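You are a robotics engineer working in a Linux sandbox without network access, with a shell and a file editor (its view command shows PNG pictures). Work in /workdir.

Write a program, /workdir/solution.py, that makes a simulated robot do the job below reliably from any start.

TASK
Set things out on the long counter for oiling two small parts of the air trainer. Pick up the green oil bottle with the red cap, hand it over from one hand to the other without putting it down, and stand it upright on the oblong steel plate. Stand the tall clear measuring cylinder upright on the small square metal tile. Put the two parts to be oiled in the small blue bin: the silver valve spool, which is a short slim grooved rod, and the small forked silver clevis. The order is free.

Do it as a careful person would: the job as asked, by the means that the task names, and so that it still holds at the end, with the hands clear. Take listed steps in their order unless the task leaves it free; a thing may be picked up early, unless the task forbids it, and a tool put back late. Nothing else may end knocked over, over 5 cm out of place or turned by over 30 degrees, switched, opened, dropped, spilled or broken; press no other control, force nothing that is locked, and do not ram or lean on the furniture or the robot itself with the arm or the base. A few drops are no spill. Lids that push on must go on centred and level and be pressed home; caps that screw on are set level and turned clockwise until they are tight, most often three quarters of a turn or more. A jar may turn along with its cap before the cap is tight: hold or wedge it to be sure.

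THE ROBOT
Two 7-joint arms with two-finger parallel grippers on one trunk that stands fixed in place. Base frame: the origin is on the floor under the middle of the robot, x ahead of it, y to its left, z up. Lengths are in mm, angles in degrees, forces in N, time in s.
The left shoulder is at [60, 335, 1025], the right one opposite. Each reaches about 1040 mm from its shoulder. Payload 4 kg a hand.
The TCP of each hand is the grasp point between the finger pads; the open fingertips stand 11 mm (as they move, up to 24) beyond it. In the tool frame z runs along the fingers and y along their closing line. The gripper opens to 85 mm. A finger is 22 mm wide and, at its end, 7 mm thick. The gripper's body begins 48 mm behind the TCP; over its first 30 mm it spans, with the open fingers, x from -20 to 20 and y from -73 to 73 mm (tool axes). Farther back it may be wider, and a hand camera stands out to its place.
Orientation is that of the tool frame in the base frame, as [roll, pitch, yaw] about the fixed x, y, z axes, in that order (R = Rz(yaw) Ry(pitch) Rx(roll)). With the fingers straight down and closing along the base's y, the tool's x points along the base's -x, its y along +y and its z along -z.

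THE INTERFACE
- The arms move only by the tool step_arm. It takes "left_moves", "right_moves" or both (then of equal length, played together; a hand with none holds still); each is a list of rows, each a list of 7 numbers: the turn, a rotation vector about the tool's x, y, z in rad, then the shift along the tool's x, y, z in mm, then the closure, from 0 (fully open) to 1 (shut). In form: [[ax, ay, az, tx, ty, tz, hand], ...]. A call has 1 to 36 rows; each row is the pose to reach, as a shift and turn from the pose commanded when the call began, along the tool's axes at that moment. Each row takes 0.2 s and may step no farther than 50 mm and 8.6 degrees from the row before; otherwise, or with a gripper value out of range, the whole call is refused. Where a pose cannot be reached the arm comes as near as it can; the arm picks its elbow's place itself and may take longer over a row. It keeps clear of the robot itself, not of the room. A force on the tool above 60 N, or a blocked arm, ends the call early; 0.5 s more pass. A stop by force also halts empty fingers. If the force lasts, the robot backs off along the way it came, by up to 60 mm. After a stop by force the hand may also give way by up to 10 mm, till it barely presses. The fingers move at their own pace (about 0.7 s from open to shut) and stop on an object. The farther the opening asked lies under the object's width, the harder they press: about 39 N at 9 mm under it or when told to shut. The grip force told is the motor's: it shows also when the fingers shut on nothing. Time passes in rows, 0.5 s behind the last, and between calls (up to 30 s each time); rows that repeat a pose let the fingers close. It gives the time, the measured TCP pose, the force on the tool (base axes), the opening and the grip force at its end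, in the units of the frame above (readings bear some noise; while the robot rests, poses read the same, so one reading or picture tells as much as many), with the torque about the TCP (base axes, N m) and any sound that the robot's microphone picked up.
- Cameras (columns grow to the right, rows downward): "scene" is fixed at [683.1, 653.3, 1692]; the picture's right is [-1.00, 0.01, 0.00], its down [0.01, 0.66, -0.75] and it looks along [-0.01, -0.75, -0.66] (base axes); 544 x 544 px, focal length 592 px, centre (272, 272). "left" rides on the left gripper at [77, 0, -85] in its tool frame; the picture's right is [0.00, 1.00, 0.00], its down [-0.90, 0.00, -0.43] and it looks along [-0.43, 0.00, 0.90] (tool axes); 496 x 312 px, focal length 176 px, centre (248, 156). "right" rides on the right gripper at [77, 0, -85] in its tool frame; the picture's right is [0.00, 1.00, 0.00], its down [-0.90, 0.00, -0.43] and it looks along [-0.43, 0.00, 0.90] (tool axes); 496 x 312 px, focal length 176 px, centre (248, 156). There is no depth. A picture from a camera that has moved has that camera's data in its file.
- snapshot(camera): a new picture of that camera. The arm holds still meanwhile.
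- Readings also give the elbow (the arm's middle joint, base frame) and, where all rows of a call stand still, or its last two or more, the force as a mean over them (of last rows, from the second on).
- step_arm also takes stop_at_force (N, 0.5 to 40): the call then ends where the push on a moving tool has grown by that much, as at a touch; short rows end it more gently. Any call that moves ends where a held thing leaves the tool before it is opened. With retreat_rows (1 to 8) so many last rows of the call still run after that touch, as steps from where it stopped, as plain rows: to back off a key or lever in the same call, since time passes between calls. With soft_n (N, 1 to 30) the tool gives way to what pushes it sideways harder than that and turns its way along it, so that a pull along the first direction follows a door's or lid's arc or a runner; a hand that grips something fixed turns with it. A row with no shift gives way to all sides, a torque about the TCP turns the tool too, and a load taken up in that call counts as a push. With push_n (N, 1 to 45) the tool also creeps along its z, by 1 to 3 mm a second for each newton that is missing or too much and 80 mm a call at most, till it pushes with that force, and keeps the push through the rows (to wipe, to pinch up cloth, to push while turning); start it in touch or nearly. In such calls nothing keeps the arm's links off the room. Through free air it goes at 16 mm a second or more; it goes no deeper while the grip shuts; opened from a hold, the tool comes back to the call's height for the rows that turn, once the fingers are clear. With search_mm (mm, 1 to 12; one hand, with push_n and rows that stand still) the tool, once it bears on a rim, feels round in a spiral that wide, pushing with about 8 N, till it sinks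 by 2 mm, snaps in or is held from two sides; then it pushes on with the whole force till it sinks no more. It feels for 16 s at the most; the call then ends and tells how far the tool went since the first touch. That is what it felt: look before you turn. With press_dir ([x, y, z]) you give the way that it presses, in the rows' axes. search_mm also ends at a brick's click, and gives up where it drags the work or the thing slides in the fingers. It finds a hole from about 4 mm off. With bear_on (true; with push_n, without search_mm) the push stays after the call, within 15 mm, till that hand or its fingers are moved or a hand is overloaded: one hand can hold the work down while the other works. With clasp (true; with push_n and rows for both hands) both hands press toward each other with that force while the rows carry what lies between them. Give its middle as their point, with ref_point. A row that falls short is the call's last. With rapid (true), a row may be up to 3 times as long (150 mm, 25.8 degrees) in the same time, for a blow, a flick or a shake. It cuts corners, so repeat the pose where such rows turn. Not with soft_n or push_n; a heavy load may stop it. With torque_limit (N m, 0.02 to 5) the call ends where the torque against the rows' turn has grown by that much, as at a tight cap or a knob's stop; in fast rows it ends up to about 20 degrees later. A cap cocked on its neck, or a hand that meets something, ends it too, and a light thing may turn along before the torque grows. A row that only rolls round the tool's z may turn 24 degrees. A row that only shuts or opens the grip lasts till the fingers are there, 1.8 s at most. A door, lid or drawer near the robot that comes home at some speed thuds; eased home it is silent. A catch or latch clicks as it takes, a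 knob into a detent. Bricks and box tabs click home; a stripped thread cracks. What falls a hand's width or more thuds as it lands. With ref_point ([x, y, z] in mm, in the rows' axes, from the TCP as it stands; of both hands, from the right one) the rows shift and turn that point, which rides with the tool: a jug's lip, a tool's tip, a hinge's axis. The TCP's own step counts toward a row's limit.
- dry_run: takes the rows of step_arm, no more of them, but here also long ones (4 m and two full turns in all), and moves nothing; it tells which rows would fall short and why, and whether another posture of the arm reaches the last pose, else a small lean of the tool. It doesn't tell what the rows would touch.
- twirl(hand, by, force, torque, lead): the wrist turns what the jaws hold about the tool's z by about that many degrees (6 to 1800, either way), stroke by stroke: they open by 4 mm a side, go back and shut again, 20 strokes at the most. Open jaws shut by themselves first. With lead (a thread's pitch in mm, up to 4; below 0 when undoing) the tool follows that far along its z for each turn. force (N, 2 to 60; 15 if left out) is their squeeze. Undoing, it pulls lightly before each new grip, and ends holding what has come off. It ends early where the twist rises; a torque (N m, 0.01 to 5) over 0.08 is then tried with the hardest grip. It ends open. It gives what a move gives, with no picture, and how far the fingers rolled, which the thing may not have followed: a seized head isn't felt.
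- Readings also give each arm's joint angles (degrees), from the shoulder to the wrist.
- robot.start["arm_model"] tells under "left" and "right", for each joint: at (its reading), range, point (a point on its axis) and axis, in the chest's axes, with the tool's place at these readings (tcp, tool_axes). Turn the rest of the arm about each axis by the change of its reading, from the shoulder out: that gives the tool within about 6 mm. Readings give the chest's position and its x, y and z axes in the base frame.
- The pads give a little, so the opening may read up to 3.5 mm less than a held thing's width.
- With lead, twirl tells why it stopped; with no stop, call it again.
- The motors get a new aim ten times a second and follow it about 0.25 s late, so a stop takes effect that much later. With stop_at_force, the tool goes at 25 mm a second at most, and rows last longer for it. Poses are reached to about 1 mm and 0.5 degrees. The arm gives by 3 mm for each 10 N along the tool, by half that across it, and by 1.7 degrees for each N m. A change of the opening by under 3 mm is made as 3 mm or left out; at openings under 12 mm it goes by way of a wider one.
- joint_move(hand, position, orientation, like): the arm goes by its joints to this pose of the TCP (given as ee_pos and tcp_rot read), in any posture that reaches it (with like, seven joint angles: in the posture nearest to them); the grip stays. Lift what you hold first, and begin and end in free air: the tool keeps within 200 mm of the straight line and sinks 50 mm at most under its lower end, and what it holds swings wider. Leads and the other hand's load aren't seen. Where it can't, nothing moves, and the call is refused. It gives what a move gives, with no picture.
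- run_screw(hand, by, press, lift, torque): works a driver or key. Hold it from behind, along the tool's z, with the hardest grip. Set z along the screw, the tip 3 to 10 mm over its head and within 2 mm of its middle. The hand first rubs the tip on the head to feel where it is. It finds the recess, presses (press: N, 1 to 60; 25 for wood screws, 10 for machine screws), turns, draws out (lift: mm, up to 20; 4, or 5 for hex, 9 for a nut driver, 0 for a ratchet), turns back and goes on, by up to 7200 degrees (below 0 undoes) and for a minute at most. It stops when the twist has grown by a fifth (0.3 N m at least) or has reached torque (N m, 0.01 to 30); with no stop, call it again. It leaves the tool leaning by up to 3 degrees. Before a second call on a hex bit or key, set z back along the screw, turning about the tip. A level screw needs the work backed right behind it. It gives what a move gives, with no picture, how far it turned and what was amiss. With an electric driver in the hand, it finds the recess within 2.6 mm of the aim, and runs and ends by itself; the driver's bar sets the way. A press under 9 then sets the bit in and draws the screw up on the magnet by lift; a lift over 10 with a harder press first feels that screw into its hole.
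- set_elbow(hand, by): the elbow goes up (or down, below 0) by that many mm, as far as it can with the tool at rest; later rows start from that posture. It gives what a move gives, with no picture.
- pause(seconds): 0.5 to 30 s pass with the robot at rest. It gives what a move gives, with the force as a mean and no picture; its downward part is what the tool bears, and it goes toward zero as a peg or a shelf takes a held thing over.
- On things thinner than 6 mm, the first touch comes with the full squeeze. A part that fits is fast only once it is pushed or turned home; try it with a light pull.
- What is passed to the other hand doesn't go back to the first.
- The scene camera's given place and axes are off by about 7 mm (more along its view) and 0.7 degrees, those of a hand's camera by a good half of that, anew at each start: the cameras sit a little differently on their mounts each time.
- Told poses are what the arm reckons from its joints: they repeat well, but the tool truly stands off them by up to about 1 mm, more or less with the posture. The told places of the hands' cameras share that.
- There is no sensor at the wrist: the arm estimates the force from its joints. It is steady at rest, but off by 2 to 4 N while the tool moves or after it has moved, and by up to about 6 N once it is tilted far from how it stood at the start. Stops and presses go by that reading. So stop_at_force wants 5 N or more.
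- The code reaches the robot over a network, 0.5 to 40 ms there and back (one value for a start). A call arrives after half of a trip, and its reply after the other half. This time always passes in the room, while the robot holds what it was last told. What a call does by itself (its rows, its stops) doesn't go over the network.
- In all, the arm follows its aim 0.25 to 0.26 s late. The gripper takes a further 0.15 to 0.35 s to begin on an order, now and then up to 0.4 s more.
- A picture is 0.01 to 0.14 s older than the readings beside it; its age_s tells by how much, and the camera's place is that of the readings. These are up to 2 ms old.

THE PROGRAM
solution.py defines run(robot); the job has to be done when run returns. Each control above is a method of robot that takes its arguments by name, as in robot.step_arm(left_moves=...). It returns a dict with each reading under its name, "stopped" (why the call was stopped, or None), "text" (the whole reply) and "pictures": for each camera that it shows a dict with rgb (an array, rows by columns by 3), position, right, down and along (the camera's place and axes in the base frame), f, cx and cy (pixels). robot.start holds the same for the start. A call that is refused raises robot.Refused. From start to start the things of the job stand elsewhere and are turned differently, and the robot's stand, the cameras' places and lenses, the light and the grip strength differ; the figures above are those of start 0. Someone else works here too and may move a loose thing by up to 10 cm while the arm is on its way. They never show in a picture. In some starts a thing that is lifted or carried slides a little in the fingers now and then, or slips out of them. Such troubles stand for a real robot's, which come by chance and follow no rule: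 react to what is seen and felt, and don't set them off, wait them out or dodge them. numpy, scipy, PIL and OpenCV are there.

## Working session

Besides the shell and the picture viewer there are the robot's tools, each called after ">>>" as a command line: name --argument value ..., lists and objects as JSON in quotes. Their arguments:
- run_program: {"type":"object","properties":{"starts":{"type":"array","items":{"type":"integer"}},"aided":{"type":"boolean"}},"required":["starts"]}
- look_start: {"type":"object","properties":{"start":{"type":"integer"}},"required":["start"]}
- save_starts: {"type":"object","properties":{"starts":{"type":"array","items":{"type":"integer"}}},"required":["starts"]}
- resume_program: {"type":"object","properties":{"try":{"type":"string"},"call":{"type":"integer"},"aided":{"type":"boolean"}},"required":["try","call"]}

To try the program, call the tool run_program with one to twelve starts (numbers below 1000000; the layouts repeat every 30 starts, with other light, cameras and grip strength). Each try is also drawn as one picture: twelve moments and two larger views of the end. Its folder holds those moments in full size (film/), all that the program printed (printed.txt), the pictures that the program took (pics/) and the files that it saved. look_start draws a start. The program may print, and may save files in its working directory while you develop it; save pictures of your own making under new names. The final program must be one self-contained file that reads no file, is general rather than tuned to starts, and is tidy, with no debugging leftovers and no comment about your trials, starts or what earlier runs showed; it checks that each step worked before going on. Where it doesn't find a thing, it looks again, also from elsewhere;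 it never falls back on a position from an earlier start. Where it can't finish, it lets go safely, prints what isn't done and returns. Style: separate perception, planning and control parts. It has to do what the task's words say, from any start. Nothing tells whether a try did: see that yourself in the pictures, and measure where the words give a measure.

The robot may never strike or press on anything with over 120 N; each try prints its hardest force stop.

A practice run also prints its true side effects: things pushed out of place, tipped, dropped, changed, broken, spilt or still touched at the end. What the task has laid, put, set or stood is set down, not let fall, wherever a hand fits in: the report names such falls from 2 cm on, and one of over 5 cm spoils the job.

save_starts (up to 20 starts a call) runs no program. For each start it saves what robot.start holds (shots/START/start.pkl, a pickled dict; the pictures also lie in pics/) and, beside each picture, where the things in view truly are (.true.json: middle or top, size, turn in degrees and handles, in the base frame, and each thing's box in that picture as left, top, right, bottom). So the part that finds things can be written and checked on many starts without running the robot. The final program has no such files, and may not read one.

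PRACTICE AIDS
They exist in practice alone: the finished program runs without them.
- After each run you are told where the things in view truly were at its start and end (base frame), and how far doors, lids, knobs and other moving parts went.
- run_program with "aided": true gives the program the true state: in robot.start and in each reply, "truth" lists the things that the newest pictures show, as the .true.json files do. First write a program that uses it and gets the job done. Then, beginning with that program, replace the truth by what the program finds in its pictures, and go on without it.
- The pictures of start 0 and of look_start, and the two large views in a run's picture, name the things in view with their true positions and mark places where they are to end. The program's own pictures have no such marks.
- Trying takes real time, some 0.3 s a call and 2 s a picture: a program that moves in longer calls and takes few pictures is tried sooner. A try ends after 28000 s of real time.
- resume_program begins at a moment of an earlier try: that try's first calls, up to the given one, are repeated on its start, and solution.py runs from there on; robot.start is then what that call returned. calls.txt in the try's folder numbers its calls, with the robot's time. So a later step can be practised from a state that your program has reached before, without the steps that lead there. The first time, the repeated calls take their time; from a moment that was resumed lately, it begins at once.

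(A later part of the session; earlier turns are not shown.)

```bash
cd /workdir/dev; ls -la . parts; cat build.py; cat parts/00_head.py
```

```text
.:
total 3952
drwxr-xr-x 3 agent agent    4096 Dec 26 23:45 .
drwxr-xr-x 7 agent agent    4096 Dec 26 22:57 ..
-rw-r--r-- 1 agent agent   73595 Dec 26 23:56 _sol.py
-rw-r--r-- 1 agent agent    1463 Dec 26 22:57 base.py
-rw-r--r-- 1 agent agent     445 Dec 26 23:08 build.py
-rw-r--r-- 1 agent agent    1796 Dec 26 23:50 data.py
-rw-r--r-- 1 agent agent     738 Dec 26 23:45 jumps.py
-rw-r--r-- 1 agent agent    2870 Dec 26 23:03 k2.py
-rw-r--r-- 1 agent agent    1277 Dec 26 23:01 kin.py
-rw-r--r-- 1 agent agent    2851 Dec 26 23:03 kin2.py
-rw-r--r-- 1 agent agent 2452410 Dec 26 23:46 m0.png
-rw-r--r-- 1 agent agent 1440869 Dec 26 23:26 m1.png
-rw-r--r-- 1 agent agent     604 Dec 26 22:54 montage.py
-rw-r--r-- 1 agent agent     558 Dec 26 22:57 ortho.py
drwxr-xr-x 2 agent agent    4096 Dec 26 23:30 parts
-rw-r--r-- 1 agent agent     917 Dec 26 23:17 show.py
-rw-r--r-- 1 agent agent    1168 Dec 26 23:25 slides.py
-rw-r--r-- 1 agent agent    3518 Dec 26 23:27 t_cal.py
-rw-r--r-- 1 agent agent    1634 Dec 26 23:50 t_find.py
-rw-r--r-- 1 agent agent    2781 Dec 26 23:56 t_plan.py
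-rw-r--r-- 1 agent agent     930 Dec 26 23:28 t_v.py
-rw-r--r-- 1 agent agent     973 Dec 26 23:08 truth.py

parts:
total 96
drwxr-xr-x 2 agent agent  4096 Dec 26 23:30 .
drwxr-xr-x 3 agent agent  4096 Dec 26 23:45 ..
-rw-r--r-- 1 agent agent  5040 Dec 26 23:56 00_head.py
-rw-r--r-- 1 agent agent 12587 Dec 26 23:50 10_perception.py
-rw-r--r-- 1 agent agent  8231 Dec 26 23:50 15_search.py
-rw-r--r-- 1 agent agent 36458 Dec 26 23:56 20_planning.py
-rw-r--r-- 1 agent agent 11279 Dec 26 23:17 30_control.py
-rw-r--r-- 1 agent agent  2051 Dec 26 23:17 90_truth.py
import sys,glob
def source(extra=()):
    fs=sorted(glob.glob('/workdir/dev/parts/[0-8]*.py'))+['/workdir/dev/parts/'+e for e in extra]
    return ''.join(open(f).read() for f in fs).rstrip('\n')+'\n'
def module(extra=()):
    import types
    open('/workdir/dev/_sol.py','w').write(source(extra))
    import importlib,_sol; return importlib.reload(_sol)
if __name__=='__main__':
    open('/workdir/solution.py','w').write(source(sys.argv[1:]))
"""Sets out the oil bottle, the measuring cylinder, the valve spool and the clevis.

Lengths are in mm and angles in degrees, in the base frame. A hand's pose is
[x, y, z, heading, pitch]: the fingers point along the heading, pitched below
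the horizontal, and their closing line is level.
"""

from dataclasses import dataclass, replace
from functools import cached_property
from itertools import combinations, permutations, product

import cv2
import numpy as np
from scipy.optimize import least_squares
from scipy.sparse.csgraph import dijkstra
from scipy.spatial.transform import Rotation

# --------------------------------------------------------------------------
# The things and the robot
# --------------------------------------------------------------------------

COUNTER = 900.0
WORK_AREA = ((404, 1080), (-780, 440))
TRAINER_FRONT = 580.0
TRAINER_GAP = 92.0
BIN_FLOOR = 3.0
BIN_INSIDE = 52.5
FULL_OPENING = 85.0
HANDS = ("left", "right")
OTHER = {"left": "right", "right": "left"}
UP = np.array([0.0, 0.0, 1.0])

SIZES = {  # in the order in which they are looked for, the plainest first
    "bottle": (67, 67, 170),
    "bin": (120, 120, 50),
    "valve": (52, 36, 36),
    "supply": (126, 80, 75),
    "plate": (140, 70, 12),
    "tile": (64, 64, 9),
    "clevis": (51, 20, 20),
    "spool": (70, 16, 16),
    "cylinder": (50, 50, 170),
}
PROFILES = {  # (height, radius) of the two vessels
    "bottle": ((0, 33.3), (132, 33.3), (152, 14), (170, 14)),
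    "cylinder": ((0, 22.7), (170, 25)),
}
PARTS = ("clevis", "spool")
WEIGHTS = {"bottle": 4.5, "cylinder": 1.5, "clevis": 1.0, "spool": 1.0}
GOALS = {"bottle": "plate", "cylinder": "tile", "clevis": "bin", "spool": "bin"}
SUPPORTS = {name: ("supply", "bin", "plate", "tile") for name in PARTS} | {name: ("plate", "tile") for name in PROFILES}


def level(heading):
    """The horizontal unit vector of a heading."""
    h = np.radians(heading)
    return np.stack([np.cos(h), np.sin(h), np.zeros_like(h)], -1)


def heading_of(vector):
    return np.degrees(np.arctan2(vector[..., 1], vector[..., 0]))


def wrap(angle, period=360.0):
    return (angle + period / 2) % period - period / 2


def length(vectors):
    return np.linalg.norm(vectors, axis=-1)


def unit(vectors):
    return vectors / np.maximum(length(vectors), 1e-9)[..., None]


def grid(*ranges):
    return np.stack(np.meshgrid(*ranges, indexing="ij"), -1)


def turn_about(axis, degrees):
    k = np.cross(np.eye(3), axis)
    angle = np.radians(degrees)[..., None, None]
    return np.eye(3) + np.sin(angle) * k + (1 - np.cos(angle)) * (k @ k)


def tool_axes(heading, pitch):
    """The tool's axes as columns, with the camera on the upper side."""
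    p = np.radians(pitch)[..., None]
    x = level(heading) * np.sin(p) + UP * np.cos(p)
    z = level(heading) * np.cos(p) - UP * np.sin(p)
    return np.stack([x, np.cross(z, x), z], -1)


def pose_of(position, axes):
    angles = heading_of(axes[..., 1]) + 90, np.degrees(np.arctan2(-axes[..., 2, 2], axes[..., 2, 0]))
    return np.concatenate([position, np.stack([wrap(angles[0]), angles[1]], -1)], -1)


def radius_at(name, height):
    return np.interp(height, *zip(*PROFILES[name]))


@dataclass
class Thing:
    """A thing by its middle and its long axis; a vessel's axis points to its top."""

    name: str
    centre: np.ndarray
    axis: np.ndarray

    @property
    def yaw(self):
        return heading_of(self.axis)

    @property
    def standing(self):
        return self.name in PROFILES and self.axis[2] > 0.7

    @property
    def size(self):
        size = np.array(SIZES[self.name], float)
        return size[::-1] if self.name in PROFILES and not self.standing else size

    @property
    def foot(self):
        return self.centre[2] - self.size[2] / 2

    @property
    def top(self):
        return self.centre[2] + self.size[2] / 2

    @property
    def seat(self):
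        """The height at which other things rest on it or in it."""
        return self.foot + BIN_FLOOR if self.name == "bin" else self.top

    def gap_to(self, places):
        """How far places lie outside its outline, seen from above."""
        offsets = (places - self.centre) @ turn_about(UP, self.yaw)
        if self.standing:
            return length(offsets[..., :2]) - self.size[0] / 2
        outside = abs(offsets[..., :2]) - self.size[:2] / 2
        return length(np.maximum(outside, 0)) + np.minimum(outside.max(-1), 0)


def upright(name, place, surface):
    """A vessel standing at a place on a surface of the given height."""
    return Thing(name, np.array([place[0], place[1], surface + SIZES[name][2] / 2]), UP)


def support_of(thing, things):
    for name in SUPPORTS.get(thing.name, ()):
        if name in things and things[name].gap_to(thing.centre) < 0 and abs(things[name].seat - thing.foot) < 5:
            return name
    return "counter"


def trainer_side(things):
    """The trainer stands to the left of the supply box."""
    return things["supply"].centre[1] + TRAINER_GAP if "supply" in things else 300.0
```

```bash
cd /workdir/dev; cat parts/10_perception.py parts/15_search.py
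```

```text
# --------------------------------------------------------------------------
# Perception: pictures and the cameras' true places
# --------------------------------------------------------------------------

CAMERAS = ("scene", *HANDS)
MOUNT_SPREAD = np.array([(7, 7, 12, 0.7, 0.7, 0.7)] + [(4, 4, 4, 0.4, 0.4, 0.4)] * 2)
OPPONENT_COLOURS = np.float32([(1, 1, 1), (1.5, 0, -1.5), (-0.75, 1.5, -0.75)]) / 3
MAP_STEP = 2.0
PATCH = 22


def blur(image, sigma):
    return cv2.GaussianBlur(image, (0, 0), sigma)


def sample(image, columns, rows):
    """The image's values at tables of pixels; zero outside it."""
    return cv2.remap(image, np.float32(columns), np.float32(rows), cv2.INTER_LINEAR)


class View:
    """A picture with its camera and the robot's balls at that time."""

    def __init__(self, camera, picture, balls):
        self.camera = camera
        self.rgb = np.float32(picture["rgb"])
        self.f = float(picture["f"])
        self.middle = np.float32([picture["cx"], picture["cy"]]) - 0.5
        self.told = np.array(picture["position"]), np.array([picture[k] for k in ("right", "down", "along")]).T
        self.position, self.axes = self.told
        self.balls = balls
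        self.edge_maps = {}

    def remount(self, error):
        """Corrects the told place by a shift and a turn in the camera's own axes."""
        position, axes = self.told
        self.position = position + axes @ error[:3]
        self.axes = axes @ Rotation.from_rotvec(np.radians(error[3:])).as_matrix()

    def pixels(self, x, y, z):
        """Columns and rows of points in the camera's axes; those behind it fall outside the picture."""
        scale = self.f / np.maximum(z, 1e-3)
        return np.clip(x * scale + self.middle[0], -5000, 5000), np.clip(y * scale + self.middle[1], -5000, 5000)

    def project(self, points):
        """Columns, rows and depths of points in the base frame."""
        x, y, z = np.moveaxis((points - self.position) @ self.axes, -1, 0)
        return *self.pixels(x, y, z), z

    def on_counter(self, columns, rows):
        rays = np.stack([columns - self.middle[0], rows - self.middle[1], 0 * rows + self.f], -1) @ self.axes.T
        return self.position + rays * (COUNTER - self.position[2]) / rays[..., 2:]

    def cover(self, groups):
        """The pixels that lie within or just round the hull of any group of points."""
        mask = np.zeros(self.rgb.shape[:2], np.uint8)
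        for points in groups:
            columns, rows, depth = self.project(points)
            if (depth > 2).sum() > 2:
                corners = np.int32(np.stack([columns, rows], -1)[depth > 2].round())
                cv2.fillConvexPoly(mask, cv2.convexHull(corners), 1)
        return cv2.dilate(mask, cv2.getStructuringElement(cv2.MORPH_ELLIPSE, (7, 7))) > 0

    @cached_property
    def free(self):
        """The pixels that the robot leaves free."""
        rays = self.balls[:, :3] - self.position
        side = unit(np.cross(rays, self.axes[:, 0] + 1e-3))
        rings = level(np.arange(0, 360, 30))[:, :2] @ np.stack([side, np.cross(unit(rays), side)], 1)
        rings = self.balls[:, None, :3] + 1.05 * self.balls[:, None, 3:] * rings
        ahead = (self.project(rings)[2].min(1) > 2) & (length(rays) > 1.5 * self.balls[:, 3])
        return np.pad(~self.cover(rings[ahead])[2:-2, 2:-2], 2)

    @cached_property
    def tints(self):
        """For red, green and blue, how plainly each pixel has that colour."""
        image = np.log(blur(self.rgb, 0.7) + 12)
        pale = self.free & (np.ptp(image, axis=-1) < 0.35)
        image -= np.median(image[pale], 0) if pale.any() else 0
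        lead = image - np.maximum(np.roll(image, 1, -1), np.roll(image, 2, -1))
        return np.clip((lead - 0.1) / 0.15, 0, 1)

    def edges(self, scale):
        """Each pixel's edge as a vector of twice its angle, and how busy it is there from 0 to 1."""
        if scale not in self.edge_maps:
            image = np.log(self.rgb + 20) @ OPPONENT_COLOURS.T
            dy, dx = np.gradient(blur(image, 0.6 * scale) - blur(image, 3.5 * scale), axis=(0, 1))
            some = self.free[::3, ::3] | (self.free.mean() < 0.01)
            noise = np.median((dx * dx + dy * dy)[::3, ::3][some], 0)
            gain = 1 / (noise + 0.2 * noise[0] + 1e-8)
            energy, plus, cross = (dx * dx + dy * dy) @ gain, (dx * dx - dy * dy) @ gain, 2 * dx * dy @ gain
            usual = np.median(energy[::3, ::3][some]) + 1e-6
            around = 0.4 * energy + 0.8 * blur(energy, 1.5 * scale) + 1.5 * usual
            near = blur(energy, 0.8 * scale)
            self.edge_maps[scale] = np.dstack([plus / around, cross / around]), near / (near + 12 * usual)
        return self.edge_maps[scale]


def grain_map(view, places):
    """The counter's fine grain at a grid of places, and where the view shows it."""
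    *pixels, depth = view.project(places)
    grey = sample(np.log(view.rgb.mean(-1) + 8), *pixels)
    shown = (sample(np.float32(view.free), *pixels) > 0.99) & (depth < 3.2 * view.f)
    grain = blur(grey, 0.9) - blur(grey, 3.0)
    usual = np.median(abs(grain[shown])) if shown.any() else 1.0
    return grain * shown * (blur(grain * grain, 2.0) < (4 * usual) ** 2), shown


def grain_matches(first, second, places, reach):
    """Pairs of places at which two maps show the same patch of grain."""
    both = cv2.blur(np.float32(first[1] & second[1]), (2 * PATCH, 2 * PATCH))
    edge = PATCH + reach
    for i, j in product(*(range(edge, count - edge, PATCH + 12) for count in both.shape)):
        if both[i, j] < 0.85:
            continue
        fits = cv2.matchTemplate(second[0][i - edge:i + edge, j - edge:j + edge],
                                 first[0][i - PATCH:i + PATCH, j - PATCH:j + PATCH], cv2.TM_CCORR_NORMED)
        u, v = np.unravel_index(fits.argmax(), fits.shape)
        if fits[u, v] > 0.35 and 0 < min(u, v) and max(u, v) < 2 * reach:
            lines = fits[u - 1:u + 2, v], fits[u, v - 1:v + 2]
            du, dv = ((c - a) / (4 * b - 2 * a - 2 * c + 1e-9) for a, b, c in lines)
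            yield places[i, j], places[i, j] + MAP_STEP * np.array([u + du - reach, v + dv - reach, 0])


def calibrate(views):
    """The errors of the cameras' mounts that make all views agree about the counter's grain."""
    places = grid(*(np.arange(*span, MAP_STEP) for span in WORK_AREA), [COUNTER])[:, :, 0]

    def remount(scaled):
        errors = dict(zip(CAMERAS, scaled.reshape(-1, 6) * MOUNT_SPREAD))
        for view in views:
            view.remount(errors[view.camera])
        return errors

    def misfit(scaled):
        remount(scaled)
        return np.concatenate([scaled] + [(a.on_counter(*p) - b.on_counter(*q)).ravel() for a, p, b, q in pairs])

    scaled = np.zeros(MOUNT_SPREAD.size)
    for reach, tolerance in ((16, 4.0), (4, 1.0)):
        remount(scaled)
        pairs = []
        for (a, first), (b, second) in combinations([(view, grain_map(view, places)) for view in views], 2):
            found = np.array(list(grain_matches(first, second, places, reach)))
            if len(found):
                pairs.append((a, a.project(found[:, 0])[:2], b, b.project(found[:, 1])[:2]))
        scaled = least_squares(misfit, scaled, loss="cauchy", f_scale=tolerance).x
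    return remount(scaled)


# --------------------------------------------------------------------------
# Perception: the things' outlines
# --------------------------------------------------------------------------

HALO = 14.0


def halo_round(long, wide):
    """Points a little way off a rectangle."""
    ring = level(np.arange(0, 360, 22.5))
    return (ring / abs(ring).max(-1, keepdims=True) * (long / 2, wide / 2, 0) + HALO * ring).T


def square(half):
    corners = half * np.array([(1, 1), (-1, 1), (-1, -1), (1, -1)])
    return list(zip(corners, np.roll(corners, 1, 0)))


class Block:
    """The edges of a box that lies level, with more lines (from, to) on its top."""

    faces_the_eye = False

    def __init__(self, size, spacing, lines=()):
        half = np.array(size) / 2
        edges = [(np.array([*a, half[2]]), np.array([*b, half[2]]), UP, UP) for a, b in lines]
        for (i, j, k), s, t in product(((0, 1, 2), (1, 2, 0), (2, 0, 1)), (-1, 1), (-1, 1)):
            along, first, second = np.eye(3)[[i, j, k]] * np.array([[1], [s], [t]])
            if size[i] > 15:
                edges.append((half * (first + second - along), half * (first + second + along), first, second))
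        marks = []
        for a, b, first, second in edges:
            count = max(2, round(length(b - a) / spacing))
            marks += [(a + (b - a) * (n + 0.5) / count, (b - a) / count, first, second) for n in range(count)]
        self.points, self.steps, *self.faces = np.float32(marks).transpose(1, 2, 0)
        self.core = (grid(np.linspace(-0.7, 0.7, 4), (-0.6, 0.6), [0.6]).reshape(-1, 3) * half).T
        self.halo = halo_round(*size[:2])

    def outline(self, eyes):
        """For eyes in the shape's axes: points on its edges, their steps along them, and which are seen."""
        first, second = (eyes @ face > (self.points * face).sum(0) for face in self.faces)
        return self.points, self.steps, first | second


class Round:
    """The edges of a turned shape: sides (height, radius, height, radius), rings (height, radius, facing)."""

    faces_the_eye = True

    def __init__(self, height, spacing, sides, rings, core):
        marks = []
        for (h0, r0, h1, r1), side in product(sides, (-1, 1)):
            count = max(2, round(np.hypot(h1 - h0, r1 - r0) / spacing))
            marks += [(h0 + (h1 - h0) * share - height / 2, r0 + (r1 - r0) * share,
                       (h1 - h0) / count, (r1 - r0) / count, side) for share in (np.arange(count) + 0.5) / count]
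        self.sides = np.float32(marks).T
        marks = []
        for h, r, facing in rings:
            count = max(8, round(2 * np.pi * r / spacing))
            marks += [(h - height / 2, r, 2 * np.pi * (n + 0.5) / count, 2 * np.pi * r / count, facing)
                      for n in range(count)]
        self.rings = np.float32(marks).T
        self.core = np.outer((1, 0, 0), np.array(core) - height / 2)
        self.halo = halo_round(height, 2 * rings[0][1])

    def outline(self, eyes):
        """For eyes in the shape's axes: points on its edges, their steps along them, and which are seen."""
        rise, distance = eyes[:, :1], eyes[:, 2:] + 1e-3
        h, r, dh, dr, side = self.sides
        c = np.clip((r + dr / dh * (rise - h)) / distance, -1, 1)
        s = side * np.sqrt(1 - c * c)
        sides = h, r * s, r * c, dh, dr * s, dr * c, abs(c) < 1
        h, r, angle, step, facing = self.rings
        c, s = np.cos(angle), np.sin(angle)
        rings = h, r * s, r * c, 0 * h, step * c, -step * s, (distance * c > r) | (facing * (rise - h) > 0)
        marks = np.concatenate([np.stack(np.broadcast_arrays(*part), 1) for part in (sides, rings)], 2)
        return marks[:, :3], marks[:, 3:6], marks[:, 6] > 0


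SHAPES = {
    "bottle": Round(170, 10, [(3, 33.3, 132, 33.3), (132, 33.3, 152, 15), (153, 14.5, 170, 14.5)],
                    [(1, 33.3, -1), (132, 33.3, 1), (153, 14.5, 0), (170, 14.5, 1)], (10, 25, 105, 120, 135)),
    "cylinder": Round(170, 7, [(3, 22.7, 170, 25)], [(1, 22.7, 1), (170, 25, 1)], range(25, 150, 20)),
    "spool": Round(70, 4, [(0, 8, 17, 8), (17, 4.5, 28, 4.5), (28, 8, 42, 8), (42, 4.5, 53, 4.5), (53, 8, 70, 8)],
                   [(0, 8, -1), (17, 8, 1), (28, 8, -1), (42, 8, 1), (53, 8, -1), (70, 8, 1)], range(4, 70, 9)),
    "clevis": Block((50, 20, 20), 5, [((-4, -5.5), (25, -5.5)), ((-4, 5.5), (25, 5.5)), ((-4, -5.5), (-4, 5.5))]),
    "plate": Block((140, 70, 12), 12),
    "tile": Block((62, 62, 9), 6),
    "bin": Block((117, 117, 50), 16, square(BIN_INSIDE)),
    "supply": Block((122, 76, 75), 14),
    "valve": Block((52, 36, 36), 9),
}
TINTS = {"valve": 0, "bottle": 1, "bin": 2}
PERIODS = {"bottle": 360, "cylinder": 360, "clevis": 360, "tile": 90, "bin": 90}


def frames_of(shape, centres, axes, view):
    """A shape's axes (as columns) at each pose; a round one turns its z toward the camera."""
    across = unit(np.cross(view.position - centres if shape.faces_the_eye else UP, axes))
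    return np.stack([axes, across, np.cross(axes, across)], -1)


def outline_points(thing, view):
    shape = SHAPES[thing.name]
    frame = frames_of(shape, thing.centre, thing.axis, view)
    points = shape.outline(((view.position - thing.centre) @ frame)[None])[0]
    return thing.centre + (frame @ points.reshape(3, -1)).T


# --------------------------------------------------------------------------
# Perception: finding things
# --------------------------------------------------------------------------

SHORT_OUTLINE = 60.0
CANDIDATES = 8
BATCH = 600
BUSIEST = 1500
SURE = {"bottle": 0.25, "bin": 0.3, "valve": 0.2, "supply": 0.3, "plate": 0.35, "tile": 0.28,
        "spool": 0.15, "clevis": 0.3, "cylinder": 0.17}


@dataclass
class Fit:
    """A pose of a thing, how well it matches, and how many pixels of its outline are in view."""

    thing: Thing = None
    score: float = 0.0
    shown: float = 0.0

    @property
    def sure(self):
        return self.thing is not None and self.score > SURE[self.thing.name]


class Matcher:
    """Rates poses of one thing by how well its outline and its colour show in some views."""

    def __init__(self, name, views, others, near):
        self.name, self.shape, self.views = name, SHAPES[name], views
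        self.fine, self.coarse = [], []
        for view in views:
            free = np.float32(view.free & ~view.cover(outline_points(other, view) for other in others))
            fault = 1 - view.tints[..., TINTS[name]] if name in TINTS else view.tints.max(-1)
            pixels_per_mm = view.f / length(near - view.position)
            scale = 1 if pixels_per_mm < 0.75 else 2 if pixels_per_mm < 1.6 else 4
            for maps, (edges, stir) in ((self.fine, view.edges(max(scale // 2, 1))), (self.coarse, view.edges(scale))):
                maps.append([np.dstack([edges * free[..., None], free]), np.dstack([fault * free, stir * free, free])])
            self.coarse[-1][0] = blur(self.coarse[-1][0], 1.3 * scale)

    def evidence(self, view, edges, looks, centres, axes):
        """For each pose: edges found on the outline, its length in view, and the looks within and round it."""
        frames = frames_of(self.shape, centres, axes, view)
        turn, shift = np.float32(view.axes.T @ frames), np.float32((centres - view.position) @ view.axes)[..., None]
        points, steps, seen = self.shape.outline(-(shift * turn).sum(1))
        x, y, z = (turn @ points + shift).transpose(1, 0, 2)
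        dx, dy, dz = (turn @ steps).transpose(1, 0, 2)
        z = np.maximum(z, 1e-3)
        dx, dy = (dx - x * dz / z) * view.f / z, (dy - y * dz / z) * view.f / z
        plus, cross, free = sample(edges, *view.pixels(x, y, z)).transpose(2, 0, 1)
        squared = dx * dx + dy * dy + 1e-9
        weight = seen * np.minimum(np.sqrt(squared), 8)
        found = (weight * (plus * (dy * dy - dx * dx) - 2 * cross * dx * dy) / squared).sum(1)
        shown = (weight * free).sum(1)
        trust = np.clip((shown / (weight.sum(1) + 1e-9) - 0.2) / 0.5, 0, 1)
        within, around = (sample(looks, *view.pixels(*(turn @ np.float32(marks) + shift).transpose(1, 0, 2))).sum(1)
                          for marks in (self.shape.core, self.shape.halo))
        return trust[:, None] * np.column_stack([found, shown, within, around])

    def rate(self, centres, axes, maps):
        """Each pose's score, and the length of its outline that is in view."""
        sums = np.zeros((len(centres), 8))
        for view, (edges, looks) in zip(self.views, maps):
            *pixels, depth = view.project(centres)
            reach = view.middle + 0.4 * max(SIZES[self.name]) * view.f / np.maximum(depth, 1)[:, None]
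            rows = np.flatnonzero((abs(np.transpose(pixels) - view.middle) < reach).all(-1) & (depth > 1))
            for i in range(0, len(rows), BATCH):
                batch = rows[i:i + BATCH]
                sums[batch] += self.evidence(view, edges, looks, centres[batch], axes[batch])
        found, shown, fault, within, inner, _, around, outer = sums.T
        fault = (fault + 0.5 * (self.name in TINTS)) / (inner + 0.5)
        within, around = (within + 0.1) / (inner + 0.5), (around + 0.1) / (outer + 0.5)
        scores = found / (shown + SHORT_OUTLINE)
        if self.name in PARTS:
            return scores * (1 - around) * np.clip(2 * (within - around) + 0.3, 0.1, 2), shown
        if self.name in ("plate", "tile", "cylinder"):
            scores *= 1 - within
        return scores * (1 - fault ** 2), shown

    def refine(self, centre, axis, shifts=np.eye(3)[:2], hinge=UP):
        """Climbs to the best pose nearby, shifting along two directions and turning about a hinge."""
        turn = np.degrees(5.0 / max(SIZES[self.name])) * (abs(axis @ hinge) < 0.9)
        moves = grid((0, -1, 1), (0, -1, 1), (0, -1, 1) if turn else (0,)).reshape(-1, 3)
        for maps, step in ((self.coarse, 1), (self.fine, 0.4), (self.fine, 0.15)):
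            for _ in range(5):
                centres = centre + 2.5 * step * moves[:, :2] @ shifts
                axes = turn_about(hinge, turn * step * moves[:, 2]) @ axis
                scores, shown = self.rate(centres, axes, maps)
                best = scores.argmax()
                centre, axis = centres[best], axes[best]
                if best == 0:
                    break
        return Fit(Thing(self.name, centre, axis), scores[best], shown[best])

    def busiest(self, places):
        """The places round which most edges of the right colour lie."""
        total = 0
        for view, (_, looks) in zip(self.views, self.coarse):
            *pixels, depth = view.project(np.resize(places, (len(places) // 1000 + 1, 1000, 3)))
            spread = np.clip(0.3 * max(SIZES[self.name]) * view.f / max(np.median(depth), 300), 1, 15)
            fault, stir, free = looks.transpose(2, 0, 1)
            total += sample(blur(np.dstack([stir * (1 - fault), free]), spread), *pixels).reshape(-1, 2)
        return places[np.argsort(-(total[:, 0] / (total[:, 1] + 0.3))[:len(places)])[:BUSIEST]]

    def search(self, places, standing):
        """The best fits with the thing's middle near any of the places."""
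        axes = UP[None]
        if not standing:
            axes = level(np.arange(0, PERIODS.get(self.name, 180), np.degrees(13.0 / max(SIZES[self.name]))))
            places = self.busiest(places) if len(places) > BUSIEST else places
        scores = self.rate(np.repeat(places, len(axes), 0), np.tile(axes, (len(places), 1)), self.coarse)[0]
        scores = scores.reshape(len(places), -1)
        fits = []
        while len(fits) < CANDIDATES and scores.max() > 0.01:
            i, j = np.unravel_index(scores.argmax(), scores.shape)
            fits.append(self.refine(places[i], axes[j]))
            scores[length(places - places[i]) < 12] = 0
        return fits


def best_fit(fits):
    return max(fits, key=lambda fit: fit.score, default=Fit())


def hiding(name, support, things):
    """The things whose pixels say nothing about one that rests on the given support."""
    return [thing for other, thing in things.items()
            if other not in (name, support) and not (other == "cylinder" and name == "tile")]


def search(name, views, things, near=None, reach=np.inf, lying=False):
    """Fits of a thing at all free places of the counter and of what it may rest on."""
    size = Thing(name, UP, level(0.0) if lying else UP).size
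    step = 4.0 if max(size) < 100 or name == "cylinder" else 6.0
    area = grid(*(np.arange(*span, step) for span in WORK_AREA), [COUNTER]).reshape(-1, 3)
    if "supply" in things:
        area = area[(area[:, 0] < TRAINER_FRONT + 40) | (area[:, 1] < trainer_side(things))]
    if near is not None:
        area = area[length((area - near)[:, :2]) < reach]
    gaps = {other: thing.gap_to(area) for other, thing in things.items() if other != name and thing.foot < COUNTER + 20}
    fits = []
    for support in ("counter", *(other for other in SUPPORTS.get(name, ()) if other in gaps and not lying)):
        allowed = np.ones(len(area), bool)
        for other, gap in gaps.items():
            allowed &= gap < 0 if other == support else gap > 0.3 * min(size[:2]) * (support == "counter")
        if allowed.any():
            places = area[allowed]
            places[:, 2] = (things[support].seat if support in things else COUNTER) + size[2] / 2
            matcher = Matcher(name, views, hiding(name, support, things), places.mean(0))
            fits += matcher.search(places, name in PROFILES and not lying)
    return fits
```

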